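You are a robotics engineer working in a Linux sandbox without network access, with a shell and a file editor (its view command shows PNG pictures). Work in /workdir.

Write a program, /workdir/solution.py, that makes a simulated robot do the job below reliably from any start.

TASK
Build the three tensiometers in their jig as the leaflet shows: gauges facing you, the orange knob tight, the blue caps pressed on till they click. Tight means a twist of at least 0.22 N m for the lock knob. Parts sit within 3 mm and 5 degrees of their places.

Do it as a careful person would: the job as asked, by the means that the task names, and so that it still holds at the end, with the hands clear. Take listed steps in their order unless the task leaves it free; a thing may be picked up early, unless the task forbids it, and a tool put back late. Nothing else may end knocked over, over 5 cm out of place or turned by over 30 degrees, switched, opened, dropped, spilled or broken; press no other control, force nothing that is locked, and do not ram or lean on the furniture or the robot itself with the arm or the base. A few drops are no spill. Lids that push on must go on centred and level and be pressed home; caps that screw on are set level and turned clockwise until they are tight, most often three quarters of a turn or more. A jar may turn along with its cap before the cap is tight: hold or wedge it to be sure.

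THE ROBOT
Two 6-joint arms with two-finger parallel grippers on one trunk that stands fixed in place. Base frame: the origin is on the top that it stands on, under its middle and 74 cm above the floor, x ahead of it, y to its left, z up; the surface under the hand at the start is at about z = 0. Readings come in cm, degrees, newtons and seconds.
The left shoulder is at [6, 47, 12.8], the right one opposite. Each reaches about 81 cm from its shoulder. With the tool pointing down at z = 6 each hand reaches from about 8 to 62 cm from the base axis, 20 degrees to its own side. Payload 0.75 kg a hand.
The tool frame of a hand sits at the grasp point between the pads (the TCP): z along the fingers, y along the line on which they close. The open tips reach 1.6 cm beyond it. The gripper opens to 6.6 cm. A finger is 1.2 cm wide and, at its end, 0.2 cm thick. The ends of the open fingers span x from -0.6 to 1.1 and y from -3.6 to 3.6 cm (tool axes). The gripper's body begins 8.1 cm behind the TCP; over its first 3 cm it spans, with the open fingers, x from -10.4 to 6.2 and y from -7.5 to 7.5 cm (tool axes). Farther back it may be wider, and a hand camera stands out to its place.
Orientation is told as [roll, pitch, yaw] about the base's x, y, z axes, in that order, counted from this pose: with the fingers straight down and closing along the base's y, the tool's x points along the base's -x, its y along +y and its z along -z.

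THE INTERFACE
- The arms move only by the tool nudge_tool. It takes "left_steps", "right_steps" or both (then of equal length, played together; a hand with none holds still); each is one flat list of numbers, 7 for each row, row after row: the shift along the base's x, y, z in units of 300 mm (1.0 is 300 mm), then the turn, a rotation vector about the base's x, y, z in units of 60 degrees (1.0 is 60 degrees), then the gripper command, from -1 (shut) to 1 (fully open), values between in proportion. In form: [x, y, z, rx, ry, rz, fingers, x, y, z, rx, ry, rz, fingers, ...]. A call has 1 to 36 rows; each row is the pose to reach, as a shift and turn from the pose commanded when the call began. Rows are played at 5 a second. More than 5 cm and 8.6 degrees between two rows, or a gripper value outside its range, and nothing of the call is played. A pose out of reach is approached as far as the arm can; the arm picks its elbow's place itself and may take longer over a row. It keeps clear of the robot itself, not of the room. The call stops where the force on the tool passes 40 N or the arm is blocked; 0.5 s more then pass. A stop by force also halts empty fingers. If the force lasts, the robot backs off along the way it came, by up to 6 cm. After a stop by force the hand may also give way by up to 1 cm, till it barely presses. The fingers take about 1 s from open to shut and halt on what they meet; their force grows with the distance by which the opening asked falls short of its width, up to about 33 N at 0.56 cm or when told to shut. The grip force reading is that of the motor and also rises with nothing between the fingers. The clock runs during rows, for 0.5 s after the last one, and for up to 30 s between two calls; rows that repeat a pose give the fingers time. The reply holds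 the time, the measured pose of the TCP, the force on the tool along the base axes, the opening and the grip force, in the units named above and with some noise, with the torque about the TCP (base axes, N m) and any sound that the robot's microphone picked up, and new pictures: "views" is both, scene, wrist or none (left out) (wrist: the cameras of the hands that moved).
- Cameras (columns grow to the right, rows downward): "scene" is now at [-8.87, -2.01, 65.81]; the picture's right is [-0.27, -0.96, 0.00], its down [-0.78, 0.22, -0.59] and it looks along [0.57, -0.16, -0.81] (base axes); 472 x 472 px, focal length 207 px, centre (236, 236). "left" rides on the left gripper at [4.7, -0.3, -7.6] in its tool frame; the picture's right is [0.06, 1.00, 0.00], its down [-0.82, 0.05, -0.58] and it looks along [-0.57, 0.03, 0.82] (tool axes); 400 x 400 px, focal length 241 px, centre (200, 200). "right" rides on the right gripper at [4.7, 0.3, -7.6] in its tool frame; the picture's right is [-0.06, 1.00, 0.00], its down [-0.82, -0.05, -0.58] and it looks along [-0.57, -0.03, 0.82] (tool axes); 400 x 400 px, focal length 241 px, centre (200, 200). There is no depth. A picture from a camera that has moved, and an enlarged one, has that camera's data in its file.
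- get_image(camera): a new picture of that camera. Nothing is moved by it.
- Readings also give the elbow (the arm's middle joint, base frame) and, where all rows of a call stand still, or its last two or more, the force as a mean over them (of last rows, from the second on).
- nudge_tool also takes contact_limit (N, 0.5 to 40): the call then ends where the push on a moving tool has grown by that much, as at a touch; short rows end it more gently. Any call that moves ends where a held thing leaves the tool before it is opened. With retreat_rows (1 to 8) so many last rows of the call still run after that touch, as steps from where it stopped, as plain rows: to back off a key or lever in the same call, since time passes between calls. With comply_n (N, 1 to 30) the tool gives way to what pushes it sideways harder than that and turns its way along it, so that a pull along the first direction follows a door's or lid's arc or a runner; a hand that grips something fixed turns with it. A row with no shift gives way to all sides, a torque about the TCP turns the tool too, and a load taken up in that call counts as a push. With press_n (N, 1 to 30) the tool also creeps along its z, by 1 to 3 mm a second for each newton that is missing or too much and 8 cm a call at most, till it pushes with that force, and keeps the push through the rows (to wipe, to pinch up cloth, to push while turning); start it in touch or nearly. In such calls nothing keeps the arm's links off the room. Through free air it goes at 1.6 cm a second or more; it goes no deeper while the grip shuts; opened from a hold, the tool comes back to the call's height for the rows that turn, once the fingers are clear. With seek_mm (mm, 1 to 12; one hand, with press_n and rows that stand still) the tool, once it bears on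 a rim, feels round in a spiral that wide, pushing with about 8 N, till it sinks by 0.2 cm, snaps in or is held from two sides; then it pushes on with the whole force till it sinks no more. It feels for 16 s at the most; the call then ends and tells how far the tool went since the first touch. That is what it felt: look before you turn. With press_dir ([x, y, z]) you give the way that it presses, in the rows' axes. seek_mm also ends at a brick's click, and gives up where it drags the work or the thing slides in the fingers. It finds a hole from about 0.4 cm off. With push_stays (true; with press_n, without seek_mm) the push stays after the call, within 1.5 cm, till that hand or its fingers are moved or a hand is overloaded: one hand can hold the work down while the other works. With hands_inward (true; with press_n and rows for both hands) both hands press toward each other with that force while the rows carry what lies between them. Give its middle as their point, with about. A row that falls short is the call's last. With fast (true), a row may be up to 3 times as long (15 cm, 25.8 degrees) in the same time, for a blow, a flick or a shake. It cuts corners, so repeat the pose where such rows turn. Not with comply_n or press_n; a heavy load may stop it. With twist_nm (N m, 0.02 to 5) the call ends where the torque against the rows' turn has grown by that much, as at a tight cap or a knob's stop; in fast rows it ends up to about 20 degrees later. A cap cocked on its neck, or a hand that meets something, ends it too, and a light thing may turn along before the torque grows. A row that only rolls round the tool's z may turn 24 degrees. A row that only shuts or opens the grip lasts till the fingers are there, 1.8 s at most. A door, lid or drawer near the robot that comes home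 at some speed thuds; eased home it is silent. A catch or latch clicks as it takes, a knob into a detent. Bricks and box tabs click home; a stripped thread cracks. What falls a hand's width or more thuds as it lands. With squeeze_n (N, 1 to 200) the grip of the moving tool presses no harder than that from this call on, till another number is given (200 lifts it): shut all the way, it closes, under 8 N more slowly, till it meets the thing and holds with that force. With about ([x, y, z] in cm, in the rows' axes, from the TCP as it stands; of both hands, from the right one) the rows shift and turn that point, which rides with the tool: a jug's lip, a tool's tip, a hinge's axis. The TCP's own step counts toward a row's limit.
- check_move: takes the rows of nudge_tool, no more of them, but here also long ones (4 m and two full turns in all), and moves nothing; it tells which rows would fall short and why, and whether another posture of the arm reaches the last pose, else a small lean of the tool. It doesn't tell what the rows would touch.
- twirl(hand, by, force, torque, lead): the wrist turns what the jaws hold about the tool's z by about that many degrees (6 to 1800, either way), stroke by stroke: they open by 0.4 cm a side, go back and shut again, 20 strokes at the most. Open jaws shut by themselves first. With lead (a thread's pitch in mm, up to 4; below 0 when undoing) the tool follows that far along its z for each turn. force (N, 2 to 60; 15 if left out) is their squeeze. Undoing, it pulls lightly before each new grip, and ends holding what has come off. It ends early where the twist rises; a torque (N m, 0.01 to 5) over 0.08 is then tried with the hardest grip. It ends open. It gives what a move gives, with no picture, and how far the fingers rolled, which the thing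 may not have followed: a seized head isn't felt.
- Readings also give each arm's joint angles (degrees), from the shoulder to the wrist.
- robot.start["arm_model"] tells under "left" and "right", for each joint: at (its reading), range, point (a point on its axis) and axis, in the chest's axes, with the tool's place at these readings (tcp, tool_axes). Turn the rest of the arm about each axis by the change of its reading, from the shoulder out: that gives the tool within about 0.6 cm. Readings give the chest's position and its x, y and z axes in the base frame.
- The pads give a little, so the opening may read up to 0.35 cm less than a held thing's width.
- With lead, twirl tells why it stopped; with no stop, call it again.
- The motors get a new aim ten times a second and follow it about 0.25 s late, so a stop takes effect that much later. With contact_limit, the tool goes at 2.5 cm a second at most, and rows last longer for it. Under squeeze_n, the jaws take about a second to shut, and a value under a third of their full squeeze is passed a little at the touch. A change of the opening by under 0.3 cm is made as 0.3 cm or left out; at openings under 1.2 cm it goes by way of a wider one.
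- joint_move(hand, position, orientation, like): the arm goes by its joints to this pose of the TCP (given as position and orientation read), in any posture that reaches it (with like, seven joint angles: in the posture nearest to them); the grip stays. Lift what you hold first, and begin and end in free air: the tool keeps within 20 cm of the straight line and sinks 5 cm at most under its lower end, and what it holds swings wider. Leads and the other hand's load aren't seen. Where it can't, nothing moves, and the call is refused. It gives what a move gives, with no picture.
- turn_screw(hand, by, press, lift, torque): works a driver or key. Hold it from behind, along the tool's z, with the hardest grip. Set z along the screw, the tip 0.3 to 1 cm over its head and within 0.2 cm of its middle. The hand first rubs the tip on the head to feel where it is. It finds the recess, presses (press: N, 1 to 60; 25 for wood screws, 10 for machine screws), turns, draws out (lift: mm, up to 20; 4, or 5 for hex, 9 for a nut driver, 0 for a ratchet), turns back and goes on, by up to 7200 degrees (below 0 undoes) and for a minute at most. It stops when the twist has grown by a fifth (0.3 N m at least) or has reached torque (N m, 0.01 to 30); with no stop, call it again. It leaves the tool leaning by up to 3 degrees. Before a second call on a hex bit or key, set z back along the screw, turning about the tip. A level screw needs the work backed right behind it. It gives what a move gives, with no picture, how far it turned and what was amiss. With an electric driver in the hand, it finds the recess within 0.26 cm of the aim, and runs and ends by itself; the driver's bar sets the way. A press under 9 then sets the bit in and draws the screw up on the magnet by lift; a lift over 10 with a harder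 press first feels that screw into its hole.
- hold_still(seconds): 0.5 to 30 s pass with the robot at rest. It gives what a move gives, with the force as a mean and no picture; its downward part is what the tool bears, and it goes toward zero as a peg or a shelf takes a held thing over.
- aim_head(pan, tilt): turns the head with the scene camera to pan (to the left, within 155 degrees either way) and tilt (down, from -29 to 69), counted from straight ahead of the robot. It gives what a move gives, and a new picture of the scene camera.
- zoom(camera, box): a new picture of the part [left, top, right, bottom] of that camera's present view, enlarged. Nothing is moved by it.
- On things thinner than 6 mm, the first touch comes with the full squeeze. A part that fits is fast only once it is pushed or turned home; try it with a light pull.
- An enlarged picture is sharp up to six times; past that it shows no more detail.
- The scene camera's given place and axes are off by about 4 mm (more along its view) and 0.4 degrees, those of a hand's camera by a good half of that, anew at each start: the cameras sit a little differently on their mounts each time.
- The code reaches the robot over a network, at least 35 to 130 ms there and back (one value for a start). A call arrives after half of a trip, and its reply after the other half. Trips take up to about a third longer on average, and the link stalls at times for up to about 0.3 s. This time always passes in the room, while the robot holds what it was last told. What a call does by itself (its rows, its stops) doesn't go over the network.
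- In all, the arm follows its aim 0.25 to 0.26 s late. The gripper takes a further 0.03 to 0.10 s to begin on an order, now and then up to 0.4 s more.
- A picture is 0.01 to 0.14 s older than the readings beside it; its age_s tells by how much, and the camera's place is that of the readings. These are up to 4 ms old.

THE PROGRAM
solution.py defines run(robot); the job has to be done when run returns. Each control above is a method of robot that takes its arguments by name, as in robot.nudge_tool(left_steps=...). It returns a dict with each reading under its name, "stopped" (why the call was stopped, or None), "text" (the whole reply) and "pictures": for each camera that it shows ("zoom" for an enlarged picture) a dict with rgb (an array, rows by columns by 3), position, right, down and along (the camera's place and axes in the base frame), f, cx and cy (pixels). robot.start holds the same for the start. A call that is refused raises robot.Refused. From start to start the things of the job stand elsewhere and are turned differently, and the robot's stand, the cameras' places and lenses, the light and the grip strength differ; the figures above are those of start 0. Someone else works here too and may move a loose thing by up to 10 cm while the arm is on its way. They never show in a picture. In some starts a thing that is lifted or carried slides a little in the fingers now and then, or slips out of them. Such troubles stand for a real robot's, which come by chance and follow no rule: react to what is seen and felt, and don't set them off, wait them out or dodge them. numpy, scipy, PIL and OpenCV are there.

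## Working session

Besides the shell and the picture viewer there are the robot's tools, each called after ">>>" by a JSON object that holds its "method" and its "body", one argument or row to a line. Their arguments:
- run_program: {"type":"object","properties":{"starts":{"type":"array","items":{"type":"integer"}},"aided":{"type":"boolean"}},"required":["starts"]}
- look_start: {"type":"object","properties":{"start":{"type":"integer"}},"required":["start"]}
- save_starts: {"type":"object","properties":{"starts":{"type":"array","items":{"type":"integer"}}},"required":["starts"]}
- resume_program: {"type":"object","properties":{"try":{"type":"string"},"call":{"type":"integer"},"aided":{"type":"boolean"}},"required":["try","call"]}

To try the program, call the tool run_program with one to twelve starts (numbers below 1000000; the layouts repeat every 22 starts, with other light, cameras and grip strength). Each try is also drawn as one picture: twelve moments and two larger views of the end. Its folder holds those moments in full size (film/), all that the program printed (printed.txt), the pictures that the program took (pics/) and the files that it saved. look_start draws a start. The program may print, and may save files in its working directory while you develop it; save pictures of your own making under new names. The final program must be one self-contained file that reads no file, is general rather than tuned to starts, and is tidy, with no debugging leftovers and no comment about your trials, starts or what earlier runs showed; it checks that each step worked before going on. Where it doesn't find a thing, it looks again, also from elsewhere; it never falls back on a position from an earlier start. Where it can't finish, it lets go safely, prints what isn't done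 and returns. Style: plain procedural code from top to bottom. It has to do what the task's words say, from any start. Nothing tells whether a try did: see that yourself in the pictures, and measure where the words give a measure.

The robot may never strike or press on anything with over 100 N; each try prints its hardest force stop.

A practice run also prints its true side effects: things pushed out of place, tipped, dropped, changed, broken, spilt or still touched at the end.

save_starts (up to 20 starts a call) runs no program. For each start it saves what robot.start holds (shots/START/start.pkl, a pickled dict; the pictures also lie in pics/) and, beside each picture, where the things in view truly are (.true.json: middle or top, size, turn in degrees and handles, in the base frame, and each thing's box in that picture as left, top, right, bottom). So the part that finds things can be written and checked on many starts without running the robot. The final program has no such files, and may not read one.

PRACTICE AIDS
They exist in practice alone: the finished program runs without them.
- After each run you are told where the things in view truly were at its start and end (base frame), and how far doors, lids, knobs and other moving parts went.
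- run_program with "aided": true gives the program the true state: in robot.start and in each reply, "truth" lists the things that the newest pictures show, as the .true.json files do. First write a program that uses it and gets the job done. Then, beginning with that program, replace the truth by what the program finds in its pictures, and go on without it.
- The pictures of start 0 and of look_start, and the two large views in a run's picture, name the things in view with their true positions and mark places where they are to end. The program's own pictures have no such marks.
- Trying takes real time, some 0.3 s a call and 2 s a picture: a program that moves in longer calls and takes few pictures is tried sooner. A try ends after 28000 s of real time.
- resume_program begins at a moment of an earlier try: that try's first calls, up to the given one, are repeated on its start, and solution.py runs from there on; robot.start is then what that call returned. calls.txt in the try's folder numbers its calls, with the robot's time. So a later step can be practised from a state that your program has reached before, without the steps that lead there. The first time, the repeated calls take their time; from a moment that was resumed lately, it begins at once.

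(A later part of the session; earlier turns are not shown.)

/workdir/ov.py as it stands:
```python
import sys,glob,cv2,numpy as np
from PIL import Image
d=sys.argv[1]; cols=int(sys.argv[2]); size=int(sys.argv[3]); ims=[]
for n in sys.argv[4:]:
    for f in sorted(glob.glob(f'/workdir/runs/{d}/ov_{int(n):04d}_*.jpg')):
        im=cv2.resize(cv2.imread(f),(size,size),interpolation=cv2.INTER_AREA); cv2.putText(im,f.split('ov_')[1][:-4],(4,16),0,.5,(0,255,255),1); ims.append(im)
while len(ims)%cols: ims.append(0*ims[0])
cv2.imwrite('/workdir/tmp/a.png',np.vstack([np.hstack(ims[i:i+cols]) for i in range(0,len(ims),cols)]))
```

```bash
cd /workdir && cat runs/019_start0/printed.txt | tail; cut -c1-200 runs/019_start0/log.txt | head -150
```

```text
475   move r  miss [-0.34 -0.25 -0.08] 0.4deg push None F [0.6, 0.6, -3.2]  gap 3.87
475 PLAN head 0 right (head -6 lean 15 z 5.9) (head -0 lean 15 z 17.0)
476 fingers right 4.80 4.77 0.10
477 travel right True t 869.40 q [ 20.  11. 106.  -9.  49.  26.] miss [0.11 0.09 0.07]
478 look right gauge board + 0.96,0.88 d0.20 | head 0 + 0.74,0.64 d0.02 | head 1 + 0.74,0.60 d0.02 truth-est [-0.86  0.31  0.11] tilt 0/0.1 yaw -104.0/-13.4
479   move r  miss [ 0.04  0.13 -0.02] 0.4deg push None F [0.3, 0.5, 3.1]  gap 4.77
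480 look right gauge board + 0.95,0.63 d0.01 | head 0 + 0.72,0.53 d0.02 truth-est [-0.9   0.13  0.11] tilt 0/0.2 yaw -96.0/-5.8
481   move r  miss [0.14 0.01 0.09] 0.3deg push None F [-0.1, 1.3, 2.1]  gap 4.77
482   move r  miss [ 0.05 -0.08 -0.08] 0.3deg push None F [6.0, 1.7, -1.0]  gap 4.77
483 fingers right 0 2.88 33.00
484   move r  miss [-0.28 -0.02 -0.22] 0.6deg push 0.00 F [0.0, 0.0, -4.1] h -7.82 gap 2.88
484 TAKE ['right', 'head 0'] True
485 look right head 0 + 0.61,0.41 d0.06 truth-est [-0.88  0.13  0.05] tilt 1/1.1 yaw -96.0/-6.0
486 travel right True t 882.20 q [ 66.  33.  53. -14.  87.  61.] miss [-0.33 -0.19  0.04]
487 look right jig + 0.78,0.44 d0.11 | red shaft ? | head 0 + 0.66,0.42 d0.02 truth-est [-1.03 -0.12  0.05] tilt 1/0.9 yaw -89.0/0.3
488 look scene jig + 0.75,0.76 d0.03 | red shaft + 0.60,0.95 d0.05 | head 0 + 0.76,1.00 d0.08 truth-est [-1.04 -0.13  0.04] tilt 1/0.9 yaw -89.0/0.2
489   move r  miss [-0.13 -0.03 -0.07] 0.4deg push None F [1.6, 2.5, 2.9] h 2.23 gap 2.88
490 look right jig NO 0.69,0.06 d0.03 | red shaft ? | head 0 + 0.54,0.42 d0.02 truth-est [-1.07 -0.11  0.09] tilt 0/0.3 yaw -90.0/-0.2
491   move r  miss [-0.03 -0.02  0.11] 0.1deg push None F [1.0, 1.9, 2.4] h 1.81 gap 2.88
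491 LINE_UP ['right', 'head 0'] True
491 CHECKPOINT over head 0 491
492   move r  miss [0.02 0.02 0.22] 0.2deg push 0.00 F [0.6, 1.6, 0.9] h 1.68 gap 2.88
493   move r  miss [-0.05 -0.06  0.01] 0.1deg push 0.00 F [1.3, 1.9, 2.1] h 1.34 gap 2.88
494   move r  miss [-0.04 -0.02  0.11] 0.1deg push 0.00 F [0.6, 0.5, 0.7] h 1.10 gap 2.88
495   move r  miss [-0.01 -0.02  0.08] 0.1deg push 0.00 F [0.7, 0.4, 2.4] h 0.83 gap 2.88
496   move r  miss [-0.    0.05  0.2 ] 0.2deg push 0.00 F [0.7, 0.5, 2.3] h 0.43 gap 2.88
497   move r  miss [-0.03  0.02  0.16] 0.2deg push 0.00 F [0.0, 1.4, 1.4] h -0.01 gap 2.88
498   move r  miss [0.11 0.11 0.42] 0.5deg push 0.00 F [1.4, 4.0, 7.7] h -0.19 gap 2.88
499   move r  miss [0.05 0.11 0.57] 0.8deg push 0.00 F [0.3, 1.4, 7.6] h -0.22 gap 2.88
500   move r  miss [0.01 0.11 0.59] 0.8deg push 2.50 F [-2.4, -3.3, 8.3] h -0.23 gap 2.88
501   move r  miss [0.03 0.01 0.6 ] 0.7deg push 5.83 F [-0.9, -1.0, 11.0] h -0.23 gap 2.88
502   move r  miss [ 0.03 -0.01  0.58] 0.7deg push 10.00 F [-0.6, 0.0, 14.7] h -0.25 gap 2.88
503 LOWER ['right', 'head 0'] -0.25
504 fingers right 4.80 4.77 0.00
505   move r  miss [-0.08 -0.23 -0.06] 0.2deg push None F [-0.3, 0.4, -3.7]  gap 4.77
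506 look right jig + 0.69,0.48 d0.02 | bar + 0.77,0.81 d0.02 | head 0 + 0.83,0.73 d0.17 truth-est [-0.99 -0.11 -0.02] tilt 4/3.6 yaw -90.0/0.2
507 look scene jig + 0.76,0.77 d0.01 | bar + 0.95,0.85 d0.04 | head 0 + 0.88,0.69 d0.02 truth-est [-1.   -0.11 -0.03] tilt 4/3.4 yaw -90.0/0.2
507 PLACED head 0 [-0.1   0.04 -0.17 -0.09 -3.42  0.42]
507 CHECKPOINT head 0 507
507 PLAN head 1 right (head -29 lean 15 z 5.9) (head -0 lean 15 z 19.1)
508 fingers right 4.80 4.77 0.00
509 travel right True t 914.80 q [ 12.   6. 113. -14.  49.  44.] miss [ 0.42 -0.11  0.1 ]
510 look right gauge board + 0.97,0.93 d0.18 | head 1 + 0.76,0.78 d0.05 | head 2 + 0.76,0.61 d0.02 truth-est [-0.84  0.21  0.1 ] tilt 0/0.0 yaw -103.0/-13.3
511   move r  miss [ 0.31 -0.09 -0.03] 0.4deg push None F [0.6, -1.4, 2.7]  gap 4.77
512 look right gauge board + 0.96,0.90 d0.02 | head 1 + 0.69,0.63 d0.02 truth-est [-0.76  0.52  0.11] tilt 0/0.1 yaw -118.0/-28.4
513   move r  miss [0.11 0.04 0.08] 0.1deg push None F [0.6, -1.1, 1.8]  gap 4.77
514   move r  miss [0.11 0.05 0.05] 0.1deg push None F [4.7, 1.9, -0.7]  gap 4.77
515   move r  miss [0.09 0.04 0.05] 0.1deg push None F [4.9, 1.5, -0.9]  gap 4.77
516 fingers right 0 2.88 33.10
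517   move r  miss [-0.31 -0.01 -0.28] 0.5deg push 0.00 F [-0.8, 0.7, -4.9] h -9.90 gap 2.88
517 TAKE ['right', 'head 1'] True
518 look right head 1 + 0.69,0.48 d0.11 truth-est [-0.77  0.54  0.07] tilt 0/0.5 yaw -117.0/-27.7
519 travel right True t 928.90 q [ 62.  18.  70. -14.  83.  58.] miss [-0.32 -0.34  0.45]
520 look right jig + 0.72,0.47 d0.06 | yellow shaft ? | head 1 + 0.68,0.43 d0.01 truth-est [-0.97 -0.09  0.03] tilt 1/0.7 yaw -90.0/0.0
521 look scene jig + 0.77,0.80 d0.01 | yellow shaft + 0.89,0.97 d0.03 | head 1 + 0.77,0.59 d0.02 truth-est [-0.99 -0.1   0.02] tilt 1/0.6 yaw -90.0/0.0
522   move r  miss [-0.08 -0.2  -0.1 ] 0.5deg push None F [1.3, 0.5, 2.0] h 2.20 gap 2.88
523 look right jig NO 0.55,0.00 d0.01 | yellow shaft ? | head 1 + 0.55,0.42 d0.02 truth-est [-1.05 -0.07  0.  ] tilt 0/0.4 yaw -90.0/-0.1
524   move r  miss [-0.06 -0.1  -0.02] 0.3deg push None F [1.1, 0.2, 2.1] h 1.68 gap 2.88
525   move r  miss [ 0.05 -0.02 -0.05] 0.2deg push None F [0.7, 1.2, 1.3] h 1.65 gap 2.88
525 LINE_UP ['right', 'head 1'] True
525 CHECKPOINT over head 1 525
526   move r  miss [-0.04  0.06 -0.17] 0.2deg push 0.00 F [1.2, 1.6, 1.3] h 1.13 gap 2.88
527   move r  miss [-0.04  0.11 -0.04] 0.3deg push 0.00 F [1.5, 1.1, 1.6] h 0.74 gap 2.88
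528   move r  miss [-0.08  0.14  0.02] 0.3deg push 0.00 F [0.6, -0.2, 2.1] h 0.16 gap 2.88
529   move r  miss [0.07 0.25 0.23] 0.6deg push 0.00 F [0.6, 2.8, 8.0] h -0.22 gap 2.88
530   move r  miss [0.22 0.28 0.63] 1.0deg push 0.00 F [1.0, 3.2, 11.7] h -0.19 gap 2.88
531   move r  miss [0.22 0.28 0.59] 1.0deg push 2.50 F [-0.1, 1.5, 13.1] h -0.20 gap 2.88
532   move r  miss [0.21 0.26 0.59] 1.1deg push 5.83 F [0.4, 2.1, 14.1] h -0.21 gap 2.88
533   move r  miss [0.15 0.16 0.57] 1.0deg push 10.00 F [1.8, 0.0, 16.0] h -0.24 gap 2.88
534 LOWER ['right', 'head 1'] -0.24
535 fingers right 4.80 4.77 0.00
536   move r  miss [-0.13 -0.03 -0.16] 0.2deg push None F [0.4, -0.1, -2.8]  gap 4.77
537 look right jig + 0.55,0.63 d0.01 | bar + 0.75,0.87 d0.01 | head 1 + 0.79,0.73 d0.30 truth-est [-1.03 -0.05  0.01] tilt 4/3.4 yaw -90.0/0.2
538 look scene jig + 0.77,0.80 d0.02 | bar + 0.94,0.93 d0.03 | head 1 + 0.84,0.77 d0.02 truth-est [-1.04 -0.05 -0.  ] tilt 4/3.3 yaw -90.0/0.1
538 PLACED head 1 [-0.11  0.04 -0.19  0.09 -3.31  0.31]
538 CHECKPOINT head 1 538
538 PLAN head 2 right (head -13 lean 15 z 5.9) (head -0 lean 15 z 21.1)
539 fingers right 4.80 4.77 0.10
540 travel right True t 958.20 q [ -4.  -0. 120.  -5.  45.   8.] miss [ 0.43 -0.07 -0.02]
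541 look right gauge board + 0.97,0.98 d0.10 | head 2 + 0.75,0.73 d0.02 truth-est [-0.79  0.32  0.1 ] tilt 0/0.1 yaw -103.0/-13.1
542   move r  miss [ 0.21  0.06 -0.05] 0.4deg push None F [0.8, 1.8, 3.5]  gap 4.77
543 look right gauge board + 0.97,0.95 d0.03 | head 2 + 0.74,0.64 d0.01 truth-est [-0.78  0.33  0.1 ] tilt 0/0.2 yaw -103.0/-13.1
544   move r  miss [0.11 0.02 0.09] 0.6deg push None F [0.0, -0.6, 2.9]  gap 4.77
545   move r  miss [-0.01  0.05 -0.15] 0.7deg push None F [-0.5, 0.5, 2.7]  gap 4.77
546 fingers right 0 2.88 33.10
547   move r  miss [-0.2  -0.   -0.21] 0.5deg push 0.00 F [0.7, 1.2, -4.5] h -11.83 gap 2.88
547 TAKE ['right', 'head 2'] True
548 look right head 2 + 0.69,0.43 d0.04 truth-est [-0.8   0.28  0.02] tilt 0/0.7 yaw -103.0/-12.9
549 travel right True t 970.20 q [ 55.   6.  82. -12.  83.  52.] miss [-0.28 -0.48 -0.12]
550 look right jig NO 0.80,0.23 d0.08 | green shaft ? | head 2 + 0.65,0.41 d0.01 truth-est [-0.93 -0.06 -0.  ] tilt 1/0.9 yaw -90.0/-0.0
551 look scene jig + 0.74,0.77 d0.02 | green shaft + 0.84,0.99 d0.07 | head 2 + 0.82,0.57 d0.06 truth-est [-0.95 -0.1   0.01] tilt 1/0.9 yaw -90.0/-0.1
552   move r  miss [-0.03 -0.12  0.08] 0.5deg push None F [1.2, -0.3, 2.6] h 2.38 gap 2.88
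553 look right jig ? | green shaft ? | head 2 + 0.50,0.42 d0.02 truth-est [-0.97 -0.08 -0.01] tilt 0/0.5 yaw -90.0/-0.1
554   move r  miss [ 0.03 -0.05  0.04] 0.2deg push None F [2.6, 1.0, 0.9] h 1.74 gap 2.88
554 LINE_UP ['right', 'head 2'] True
554 CHECKPOINT over head 2 554
555   move r  miss [-0.04 -0.06 -0.08] 0.6deg push 0.00 F [1.4, 1.2, 1.8] h 1.31 gap 2.88
556   move r  miss [-0.09  0.05 -0.04] 0.4deg push 0.00 F [0.8, 1.5, 2.7] h 0.92 gap 2.88
557   move r  miss [-0.07  0.06  0.04] 0.4deg push 0.00 F [-0.1, 0.5, 2.5] h 0.61 gap 2.88
558   move r  miss [-0.08  0.1   0.08] 0.4deg push 0.00 F [0.7, 1.1, 2.3] h 0.09 gap 2.88
559   move r  miss [0.03 0.17 0.31] 0.6deg push 0.00 F [0.4, 1.7, 6.6] h -0.20 gap 2.88
560   move r  miss [0.21 0.18 0.6 ] 1.0deg push 0.00 F [1.3, 3.2, 11.1] h -0.21 gap 2.88
561   move r  miss [0.21 0.22 0.6 ] 1.2deg push 2.50 F [-1.0, 0.7, 11.1] h -0.21 gap 2.88
562   move r  miss [0.2  0.19 0.59] 1.2deg push 5.83 F [0.8, 2.1, 15.4] h -0.22 gap 2.88
563   move r  miss [0.15 0.16 0.59] 1.0deg push 10.00 F [0.6, 0.6, 17.5] h -0.23 gap 2.88
564 LOWER ['right', 'head 2'] -0.23
565 fingers right 4.80 4.77 0.10
566   move r  miss [-0.05 -0.14 -0.  ] 0.1deg push None F [-1.0, -0.7, -3.4]  gap 4.77
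567 look right jig NO 0.63,0.27 d0.05 | bar + 0.62,0.65 d0.04 | head 2 + 0.74,0.75 d0.40 truth-est [-1.03 -0.08  0.01] tilt 4/3.7 yaw -90.0/0.2
568 look scene jig + 0.76,0.80 d0.02 | bar + 0.91,0.97 d0.02 | head 2 + 0.84,0.80 d0.01 truth-est [-1.04 -0.09 -0.  ] tilt 4/3.6 yaw -90.0/0.2
568 PLACED head 2 [-0.18 -0.01 -0.21  0.13 -3.55  0.38]
568 CHECKPOINT head 2 568
568 PLAN cap 0 right (head -1 lean 15 z 2.2) (head 45 lean 15 z 19.1)
569 fingers right 4.20 4.17 0.00
570 travel right True t 1001.00 q [ 39. -11. 139. -16.  41.  46.] miss [ 0.33  0.06 -0.08]
571 look right cap 0 + 0.63,1.00 d0.05 truth-est [ 0.12 -0.09  0.  ] tilt 0/0.0 yaw -167.0/-0.9
572   move r  miss [ 0.17  0.03 -0.01] 0.6deg push None F [1.2, -0.9, 3.2]  gap 4.17
573 look right cap 0 + 0.70,0.97 d0.01 truth-est [ 0.12 -0.1   0.  ] tilt 0/0.0 yaw -167.0/-1.1
574   move r  miss [ 0.05  0.09 -0.02] 0.2deg push None F [0.4, 0.5, 3.1]  gap 4.17
575   move r  miss [-0.05  0.02 -0.03] 0.3deg push None F [1.8, 3.7, -1.7]  gap 4.17
576 fingers right 0 2.28 33.10
577   move r  miss [-0.06 -0.04 -0.  ] 0.2deg push 0.00 F [-0.7, 1.2, -3.9] h -14.43 gap 2.28
577 TAKE ['right', 'cap 0'] True
578 look right cap 0 + 0.65,0.97 d0.08 truth-est [ 0.08 -0.01 -0.  ] tilt 0/1.3 yaw -167.0/0.7
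579 travel right True t 1014.10 q [63. 27. 57. -4. 81. 14.] miss [-0.63 -0.31  1.42]
580 look right jig + 0.73,1.00 d0.08 | head 0 + 0.71,0.93 d0.04 | cap 0 + 0.71,1.00 d0.01 truth-est [-0.02 -0.08 -0.04] tilt 1/1.2 yaw -121.0/47.8
581 look scene jig + 0.75,0.75 d0.01 | head 0 + 0.83,0.93 d0.03 | cap 0 + 0.99,1.00 d0.01 truth-est [-0.03 -0.07 -0.05] tilt 1/1.2 yaw -121.0/47.8
582   move r  miss [-0.19 -0.05  0.35] 0.5deg push None F [0.5, 0.6, 3.0] h 2.25 gap 2.28
583 look right jig + 0.74,1.00 d0.02 | head 0 + 0.71,0.87 d0.01 | cap 0 + 0.72,0.97 d0.01 truth-est [-0.07 -0.11  0.02] tilt 1/0.2 yaw -121.0/48.1
584   move r  miss [-0.14  0.01  0.13] 0.5deg push None F [0.6, 1.8, 3.3] h 1.43 gap 2.28
585   move r  miss [-0.05 -0.15  0.  ] 0.5deg push None F [-4.2, -7.4, -3.3] h 1.30 gap 2.28
586   move r  miss [0.08 0.05 0.04] 0.3deg push None F [1.2, 1.4, 3.4] h 1.34 gap 2.28
587   move r  miss [ 0.07 -0.12 -0.1 ] 0.3deg push None F [4.7, 7.1, 1.9] h 1.20 gap 2.28
588   move r  miss [-0.02 -0.05 -0.01] 0.2deg push None F [2.9, 2.2, -1.4] h 1.29 gap 2.28
588 LINE_UP ['right', 'cap 0'] True
588 CHECKPOINT over cap 0 588
589   move r  miss [-0.02  0.07 -0.03] 0.3deg push 0.00 F [-0.9, -3.0, 0.9] h 0.91 gap 2.28
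590   move r  miss [-0.03  0.1   0.1 ] 0.4deg push 0.00 F [1.4, 0.5, 2.1] h 0.66 gap 2.28
591   move r  miss [-0.02  0.1   0.15] 0.4deg push 0.00 F [1.2, 0.2, 2.8] h 0.46 gap 2.28
592   move r  miss [0.09 0.31 0.28] 0.7deg push 0.00 F [3.5, 4.4, 9.4] h 0.13 gap 2.28
593   move r  miss [0.1  0.21 0.63] 1.0deg push 0.00 F [4.2, 6.3, 4.5] h 0.16 gap 2.28
594   move r  miss [0.2  0.26 0.56] 1.4deg push 2.50 F [3.5, 4.4, 13.1] h 0.12 gap 2.28
595   move r  miss [0.13 0.2  0.59] 1.1deg push 5.83 F [0.9, 0.0, 12.2] h 0.11 gap 2.28
596   move r  miss [0.13 0.22 0.58] 1.2deg push 10.28 F [1.3, 4.3, 17.0] h 0.09 gap 2.28
597   text: heard: snap
597   move r  miss [0.15 0.14 0.52] 1.0deg push 16.20 F [-0.7, -3.4, 15.9] h 0.01 gap 2.28
598   move r  miss [0.13 0.14 0.56] 0.9deg push 24.10 F [1.4, 3.2, 23.5] h -0.03 gap 2.28
599   move r  miss [0.17 0.15 0.56] 1.0deg push 25.00 F [2.1, 3.8, 24.1] h -0.07 gap 2.28
600 LOWER ['right', 'cap 0'] -0.07
601 fingers right 4.20 4.20 0.10
```

```bash
cd /workdir && cut -c1-200 runs/019_start0/log.txt | tail -n +151 | grep -v "push None"; python3 ov.py 019_start0 3 520 487 490 507 583 603 604 679 680 | tail; ls runs/019_start0/ov* | tail -8
```

```text
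603 look right jig + 0.74,0.71 d0.04 | bar + 0.75,0.74 d0.02 | cap 0 + 0.66,1.00 d0.16 truth-est [-0.1  -0.07 -0.02] tilt 3/3.4 yaw -122.0/48.4
604 look scene jig + 0.75,0.75 d0.02 | bar + 0.92,0.86 d0.02 | cap 0 + 0.80,1.00 d0.01 truth-est [-0.1  -0.06 -0.03] tilt 3/3.5 yaw -122.0/48.4
604 PLACED cap 0 [ 0.06  0.05  0.08 -1.62 -3.19 48.49]
604 CHECKPOINT cap 0 604
604 PLAN cap 1 right (head -0 lean 0 z 2.1) (head 15 lean 0 z 21.1)
605 fingers right 4.20 4.20 0.10
606 travel right True t 1053.70 q [  8. -10. 136.  -1.  52.   4.] miss [ 0.44 -0.02 -0.1 ]
607 look right cap 1 + 0.55,1.00 d0.14 truth-est [ 0.16 -0.05  0.  ] tilt 0/0.0 yaw -178.0/3.8
609 look right cap 1 + 0.64,1.00 d0.04 truth-est [ 0.16 -0.05 -0.  ] tilt 0/0.0 yaw -178.0/3.5
612 fingers right 0 2.25 33.00
613   move r  miss [-0.15  0.02 -0.08] 0.5deg push 0.00 F [-1.2, 0.2, -3.9] h -16.49 gap 2.25
613 TAKE ['right', 'cap 1'] True
614 look right cap 1 + 0.56,1.00 d0.07 truth-est [ 0.09 -0.04 -0.03] tilt 0/1.2 yaw -179.0/2.2
615 travel right True t 1066.70 q [55. 25. 56.  1. 99. 36.] miss [-0.51 -0.43  0.47]
616 look right jig + 0.54,0.83 d0.04 | head 1 + 0.74,0.96 d0.05 | cap 1 + 0.60,0.97 d0.01 truth-est [-0.04 -0.06 -0.07] tilt 2/0.7 yaw -166.0/13.5
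617 look scene jig + 0.79,0.79 d0.02 | head 1 + 0.81,0.88 d0.01 | cap 1 + 0.83,1.00 d0.03 truth-est [-0.05 -0.07 -0.07] tilt 2/0.8 yaw -166.0/13.5
619 look right jig + 0.75,0.88 d0.05 | head 1 + 0.71,0.94 d0.03 | cap 1 + 0.63,0.97 d0.01 truth-est [-0.01 -0.03 -0.04] tilt 1/0.2 yaw -166.0/13.0
627 LINE_UP ['right', 'cap 1'] True
627 CHECKPOINT over cap 1 627
628   move r  miss [0.   0.06 0.13] 0.1deg push 0.00 F [3.5, 5.9, 2.9] h 0.97 gap 2.25
629   move r  miss [0.02 0.09 0.22] 0.1deg push 0.00 F [5.1, 5.5, 1.7] h 0.84 gap 2.25
630   move r  miss [0.05 0.08 0.21] 0.2deg push 0.00 F [2.9, 6.6, 3.1] h 0.70 gap 2.25
631   move r  miss [0.03 0.05 0.22] 0.1deg push 0.00 F [4.3, 6.9, 2.8] h 0.57 gap 2.25
632   move r  miss [0.08 0.09 0.34] 0.3deg push 0.00 F [2.7, 5.4, 2.5] h 0.56 gap 2.25
633   move r  miss [0.09 0.05 0.11] 0.2deg push 2.50 F [2.6, 5.3, 2.6] h 0.32 gap 2.25
634   move r  miss [0.22 0.1  0.5 ] 0.6deg push 0.50 F [3.3, 5.4, 4.7] h 0.21 gap 2.25
635   move r  miss [0.21 0.12 0.59] 1.0deg push 3.17 F [3.8, 5.3, 7.4] h 0.20 gap 2.25
636   move r  miss [0.14 0.14 0.58] 0.9deg push 6.72 F [-0.7, -0.8, 12.7] h 0.18 gap 2.25
637   text: heard: snap
637   move r  miss [0.22 0.08 0.49] 0.7deg push 11.46 F [0.1, -0.7, 13.5] h 0.07 gap 2.25
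638   move r  miss [0.27 0.15 0.58] 1.0deg push 17.78 F [1.4, 0.4, 20.1] h 0.05 gap 2.25
639   move r  miss [0.17 0.11 0.58] 0.8deg push 25.00 F [-0.4, -1.9, 22.7] h 0.03 gap 2.25
640 LOWER ['right', 'cap 1'] 0.03
641 fingers right 4.20 4.14 0.20
643 look right jig + 0.72,0.77 d0.07 | bar + 0.54,0.81 d0.02 | cap 1 + 0.72,1.00 d0.19 truth-est [-0.07 -0.13 -0.02] tilt 4/4.0 yaw -166.0/15.1
644 look scene jig + 0.79,0.77 d0.02 | bar + 0.94,0.93 d0.01 | cap 1 + 0.84,1.00 d0.03 truth-est [-0.07 -0.13 -0.04] tilt 4/4.1 yaw -166.0/15.2
644 PLACED cap 1 [ 0.   -0.02  0.13 -0.54 -4.03 15.36]
644 CHECKPOINT cap 1 644
644 PLAN cap 2 right (head 15 lean 0 z 2.1) (head 15 lean 0 z 23.1)
645 fingers right 4.20 4.14 0.00
646 travel right True t 1107.60 q [ 43.  -7. 134.  -1.  52.  25.] miss [ 0.42  0.1  -0.07]
647 look right cap 2 + 0.60,0.97 d0.04 truth-est [ 0.07 -0.12  0.  ] tilt 0/0.0 yaw -180.0/3.3
649 look right cap 2 + 0.64,1.00 d0.04 truth-est [ 0.08 -0.1   0.  ] tilt 0/0.0 yaw -180.0/3.6
652 fingers right 0 2.31 33.10
653   move r  miss [-0.11 -0.08 -0.07] 0.4deg push 0.00 F [-1.4, 0.4, -4.7] h -18.48 gap 2.31
653 TAKE ['right', 'cap 2'] True
654 look right cap 2 + 0.56,0.97 d0.09 truth-est [ 0.13 -0.06 -0.05] tilt 0/0.6 yaw -180.0/1.1
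655 travel right True t 1119.20 q [49. 13. 69.  0. 98. 29.] miss [-0.4  -0.41  0.17]
656 look right jig + 0.51,1.00 d0.03 | head 2 + 0.74,0.96 d0.04 | cap 2 + 0.59,0.97 d0.00 truth-est [ 0.03 -0.1  -0.  ] tilt 1/0.3 yaw 176.0/-4.8
657 look scene jig + 0.78,0.76 d0.02 | head 2 + 0.82,0.83 d0.00 | cap 2 + 0.83,1.00 d0.03 truth-est [ 0.03 -0.11  0.01] tilt 1/0.2 yaw 176.0/-4.7
659 look right jig + 0.76,0.96 d0.03 | head 2 + 0.70,0.96 d0.03 | cap 2 + 0.64,0.97 d0.01 truth-est [ 0.02 -0.09  0.05] tilt 1/0.2 yaw 176.0/-4.7
661 LINE_UP ['right', 'cap 2'] True
661 CHECKPOINT over cap 2 661
662   move r  miss [0.04 0.05 0.06] 0.2deg push 0.00 F [1.3, 0.3, 2.8] h 1.02 gap 2.31
663   move r  miss [0.04 0.06 0.02] 0.2deg push 0.00 F [1.4, -0.2, 2.4] h 0.69 gap 2.31
664   move r  miss [0.06 0.12 0.06] 0.2deg push 0.00 F [1.8, 0.0, 2.5] h 0.40 gap 2.31
665   move r  miss [0.07 0.07 0.41] 0.6deg push 0.00 F [4.0, 4.9, 6.8] h 0.21 gap 2.31
666   move r  miss [0.11 0.23 0.53] 1.0deg push 0.00 F [1.5, 2.6, 12.1] h 0.14 gap 2.31
667   move r  miss [0.11 0.06 0.61] 0.8deg push 2.50 F [1.2, 1.1, 12.2] h 0.14 gap 2.31
668   move r  miss [0.09 0.03 0.6 ] 0.7deg push 5.83 F [-0.3, -0.6, 12.7] h 0.15 gap 2.31
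669   move r  miss [0.12 0.12 0.58] 0.9deg push 10.28 F [1.6, 1.0, 16.1] h 0.13 gap 2.31
670   text: heard: snap
670   move r  miss [0.13 0.12 0.51] 0.8deg push 16.20 F [2.0, 0.5, 19.9] h 0.03 gap 2.31
671   move r  miss [0.12 0.14 0.55] 0.9deg push 24.10 F [1.8, 0.8, 25.6] h -0.02 gap 2.31
672   move r  miss [0.1  0.18 0.45] 0.8deg push 25.00 F [1.9, 2.2, 24.3] h -0.17 gap 2.31
673   move r  miss [0.1  0.24 0.44] 1.0deg push 25.00 F [1.8, 1.8, 25.8] h -0.33 gap 2.31
674   move r  miss [0.1  0.21 0.45] 0.9deg push 25.00 F [1.9, 2.2, 25.2] h -0.47 gap 2.28
675   move r  miss [0.13 0.18 0.57] 1.0deg push 25.00 F [2.2, 3.0, 27.7] h -0.50 gap 2.28
676 LOWER ['right', 'cap 2'] -0.50
677 fingers right 4.20 4.17 0.10
679 look right jig + 0.79,0.88 d0.04 | bar + 0.71,0.84 d0.06 | cap 2 + 0.61,1.00 d0.58 truth-est [-0.02 -0.1  -0.01] tilt 4/4.4 yaw 173.0/-5.7
680 look scene jig + 0.82,0.70 d0.02 | bar + 0.95,0.99 d0.01 | cap 2 + 0.84,1.00 d0.02 truth-est [-0.02 -0.09 -0.02] tilt 4/4.4 yaw 173.0/-5.8
680 PLACED cap 2 [-0.01  0.    0.11 -0.4  -4.37 -5.59]
680 CHECKPOINT cap 2 680
runs/019_start0/ov_0647_right.jpg
runs/019_start0/ov_0649_right.jpg
runs/019_start0/ov_0654_right.jpg
runs/019_start0/ov_0656_right.jpg
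runs/019_start0/ov_0657_scene.jpg
runs/019_start0/ov_0659_right.jpg
runs/019_start0/ov_0679_right.jpg
runs/019_start0/ov_0680_scene.jpg
```

View /workdir/tmp/a.png

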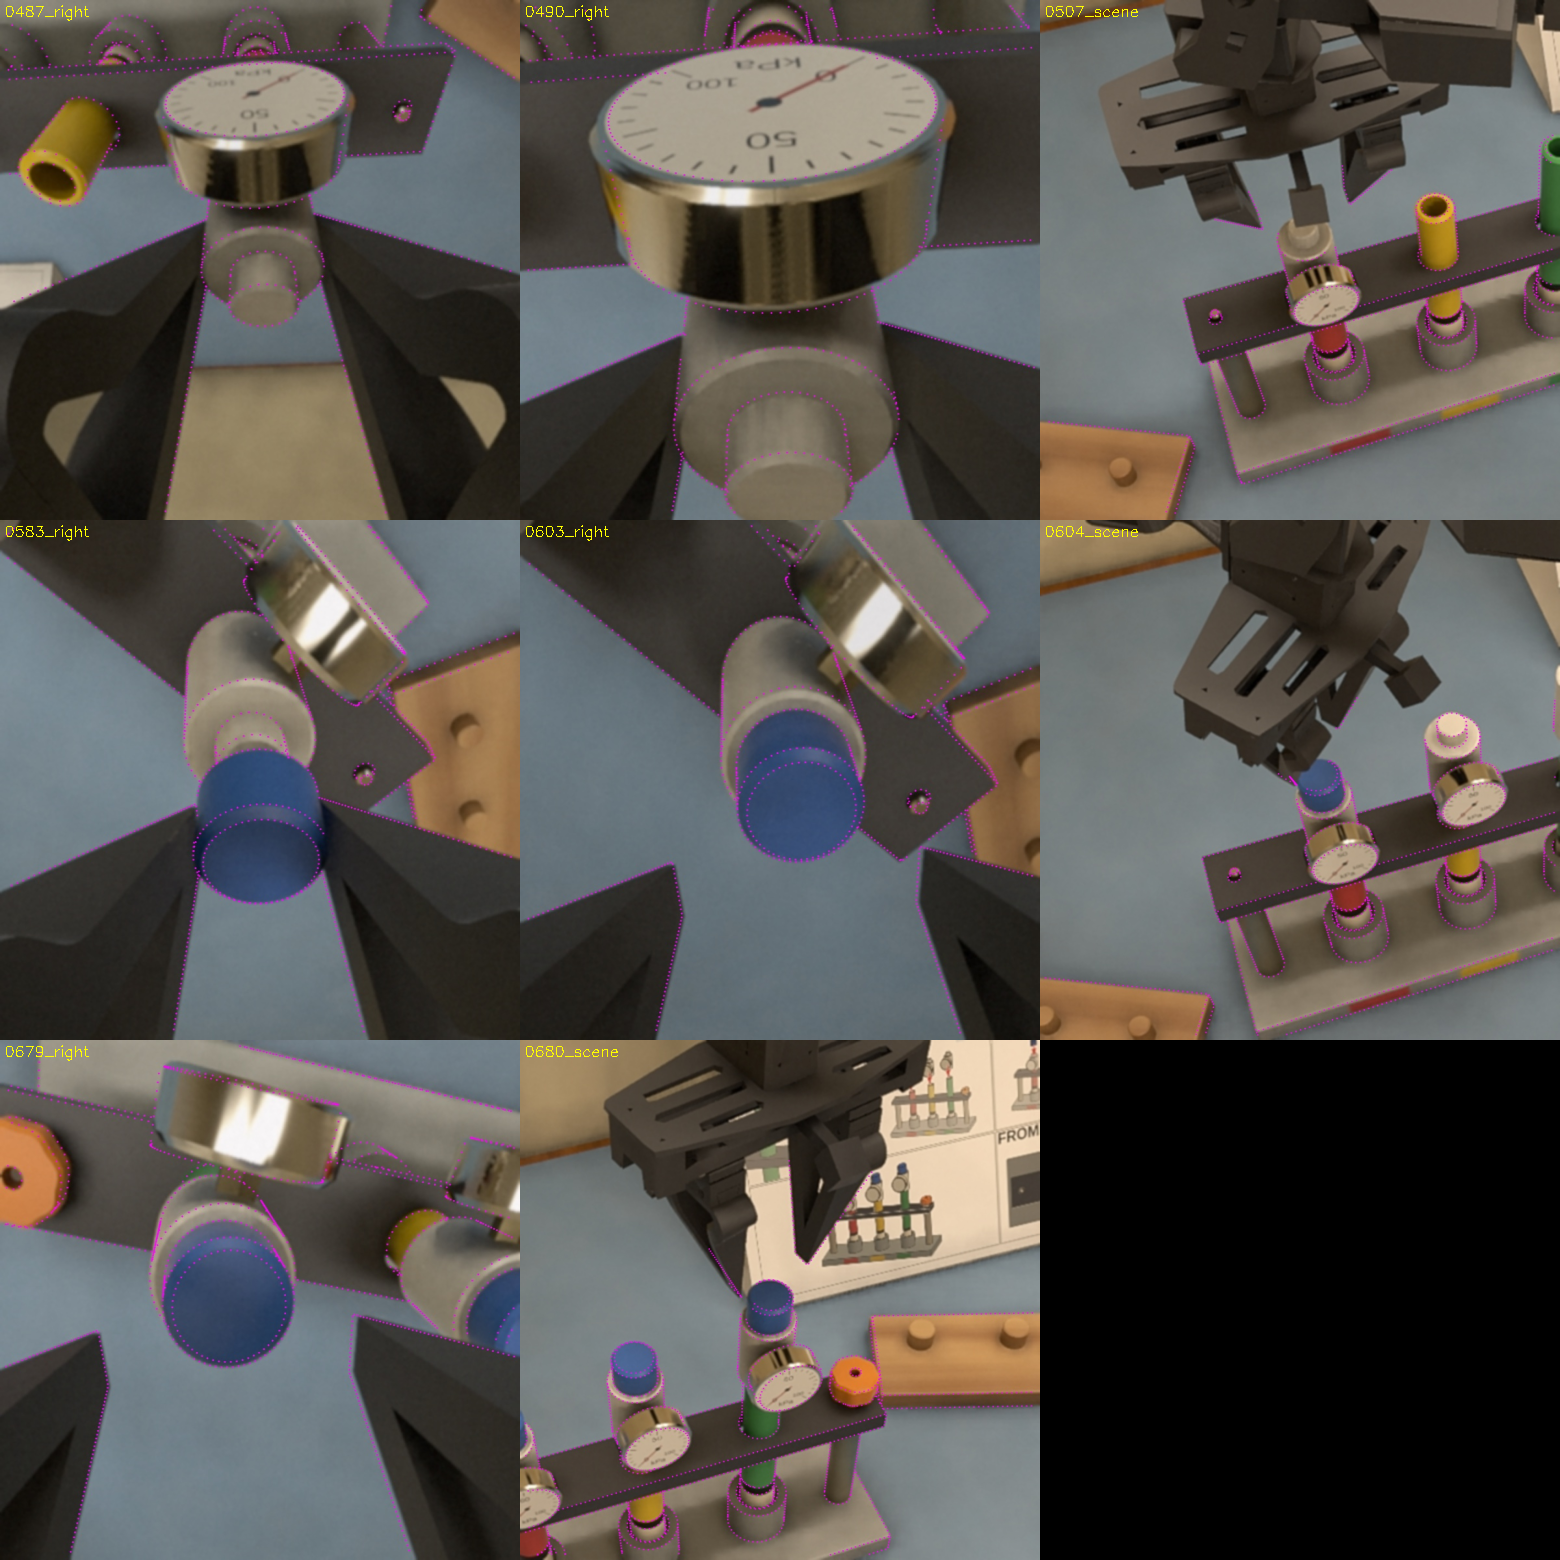

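View /workdir/runs/019_start0/film.png

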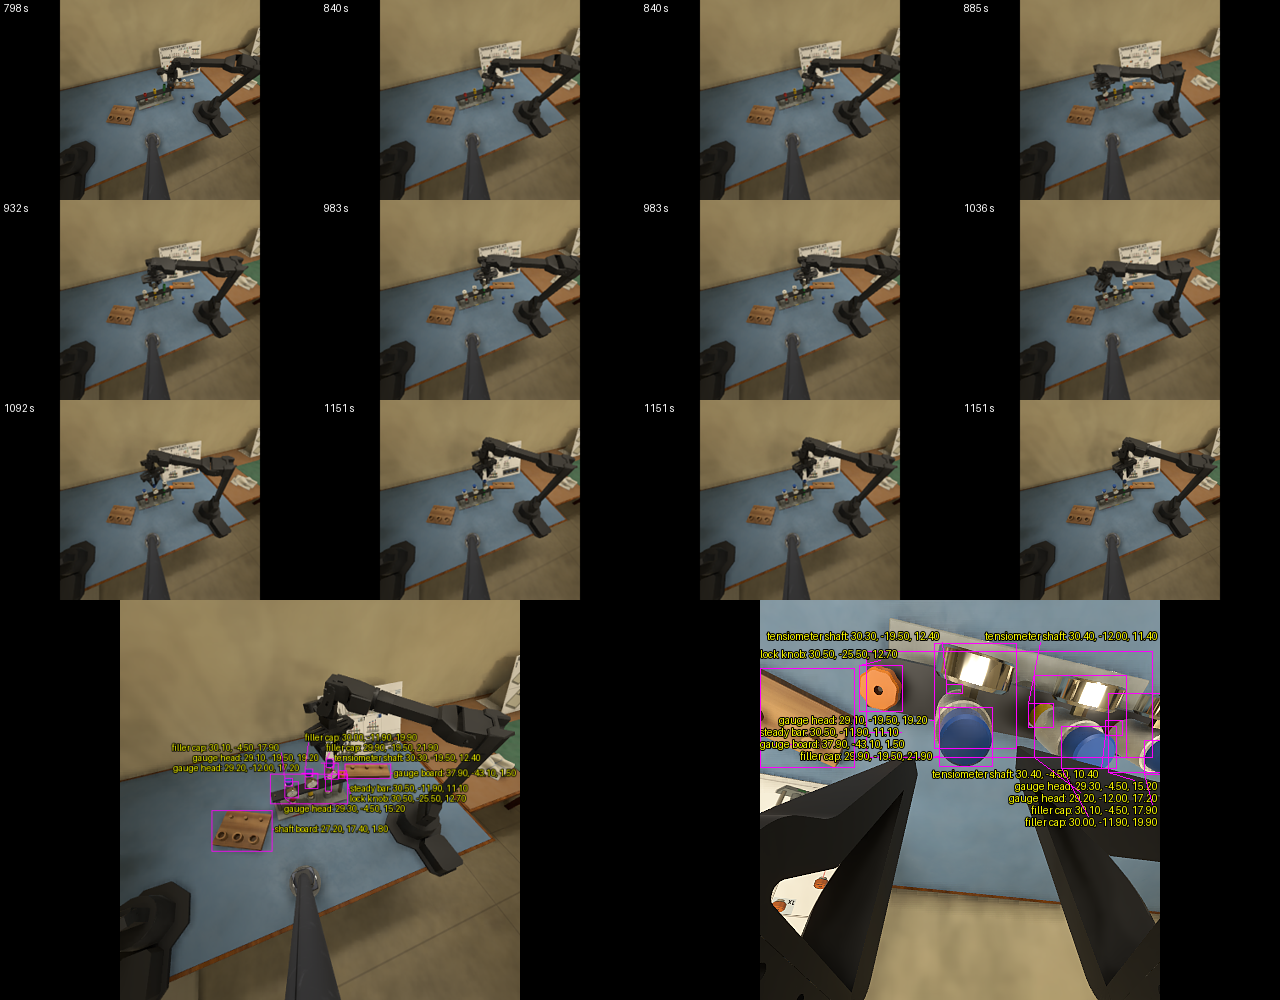

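```bash
cd /workdir && ls runs/003_start0/pics runs/004_start0/pics | head -80; ls tmp/*.png | head -40
```

```text
runs/003_start0/pics:
000_left.json
000_left.png
000_right.json
000_right.png
000_scene.json
000_scene.png
003_scene.json
003_scene.png
004_zoom.json
004_zoom.png
005_zoom.json
005_zoom.png
006_zoom.json
006_zoom.png
007_zoom.json
007_zoom.png
008_zoom.json
008_zoom.png
009_zoom.json
009_zoom.png
010_zoom.json
010_zoom.png
011_zoom.json
011_zoom.png
012_zoom.json
012_zoom.png
013_zoom.json
013_zoom.png

runs/004_start0/pics:
000_left.json
000_left.png
000_right.json
000_right.png
000_scene.json
000_scene.png
002_right.json
002_right.png
003_right.json
003_right.png
004_right.json
004_right.png
006_right.json
006_right.png
007_right.json
007_right.png
008_right.json
008_right.png
010_right.json
010_right.png
011_right.json
011_right.png
012_right.json
012_right.png
013_right.json
013_right.png
015_right.json
015_right.png
016_right.json
016_right.png
017_right.json
017_right.png
019_right.json
019_right.png
020_right.json
020_right.png
022_zoom.json
022_zoom.png
023_zoom.json
023_zoom.png
024_zoom.json
024_zoom.png
025_zoom.json
025_zoom.png
026_zoom.json
026_zoom.png
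059_right.json
059_right.png
061_right.json
tmp/a.png
tmp/all.png
tmp/b.png
```

```bash
cd /workdir && python3 - <<'EOF'
import cv2,glob,numpy as np
fs=sorted(glob.glob('runs/003_start0/pics/*zoom.png'))+sorted(glob.glob('runs/004_start0/pics/02*zoom.png'))
ims=[cv2.resize(cv2.imread(f),(260,260),interpolation=cv2.INTER_AREA) for f in fs]
for im,f in zip(ims,fs): cv2.putText(im,f[5:8]+f[-13:-4],(3,14),0,.5,(0,255,255),1)
while len(ims)%5: ims.append(0*ims[0])
cv2.imwrite('tmp/a.png',np.vstack([np.hstack(ims[i:i+5]) for i in range(0,len(ims),5)]))
EOF
```

```text
(no output)
```

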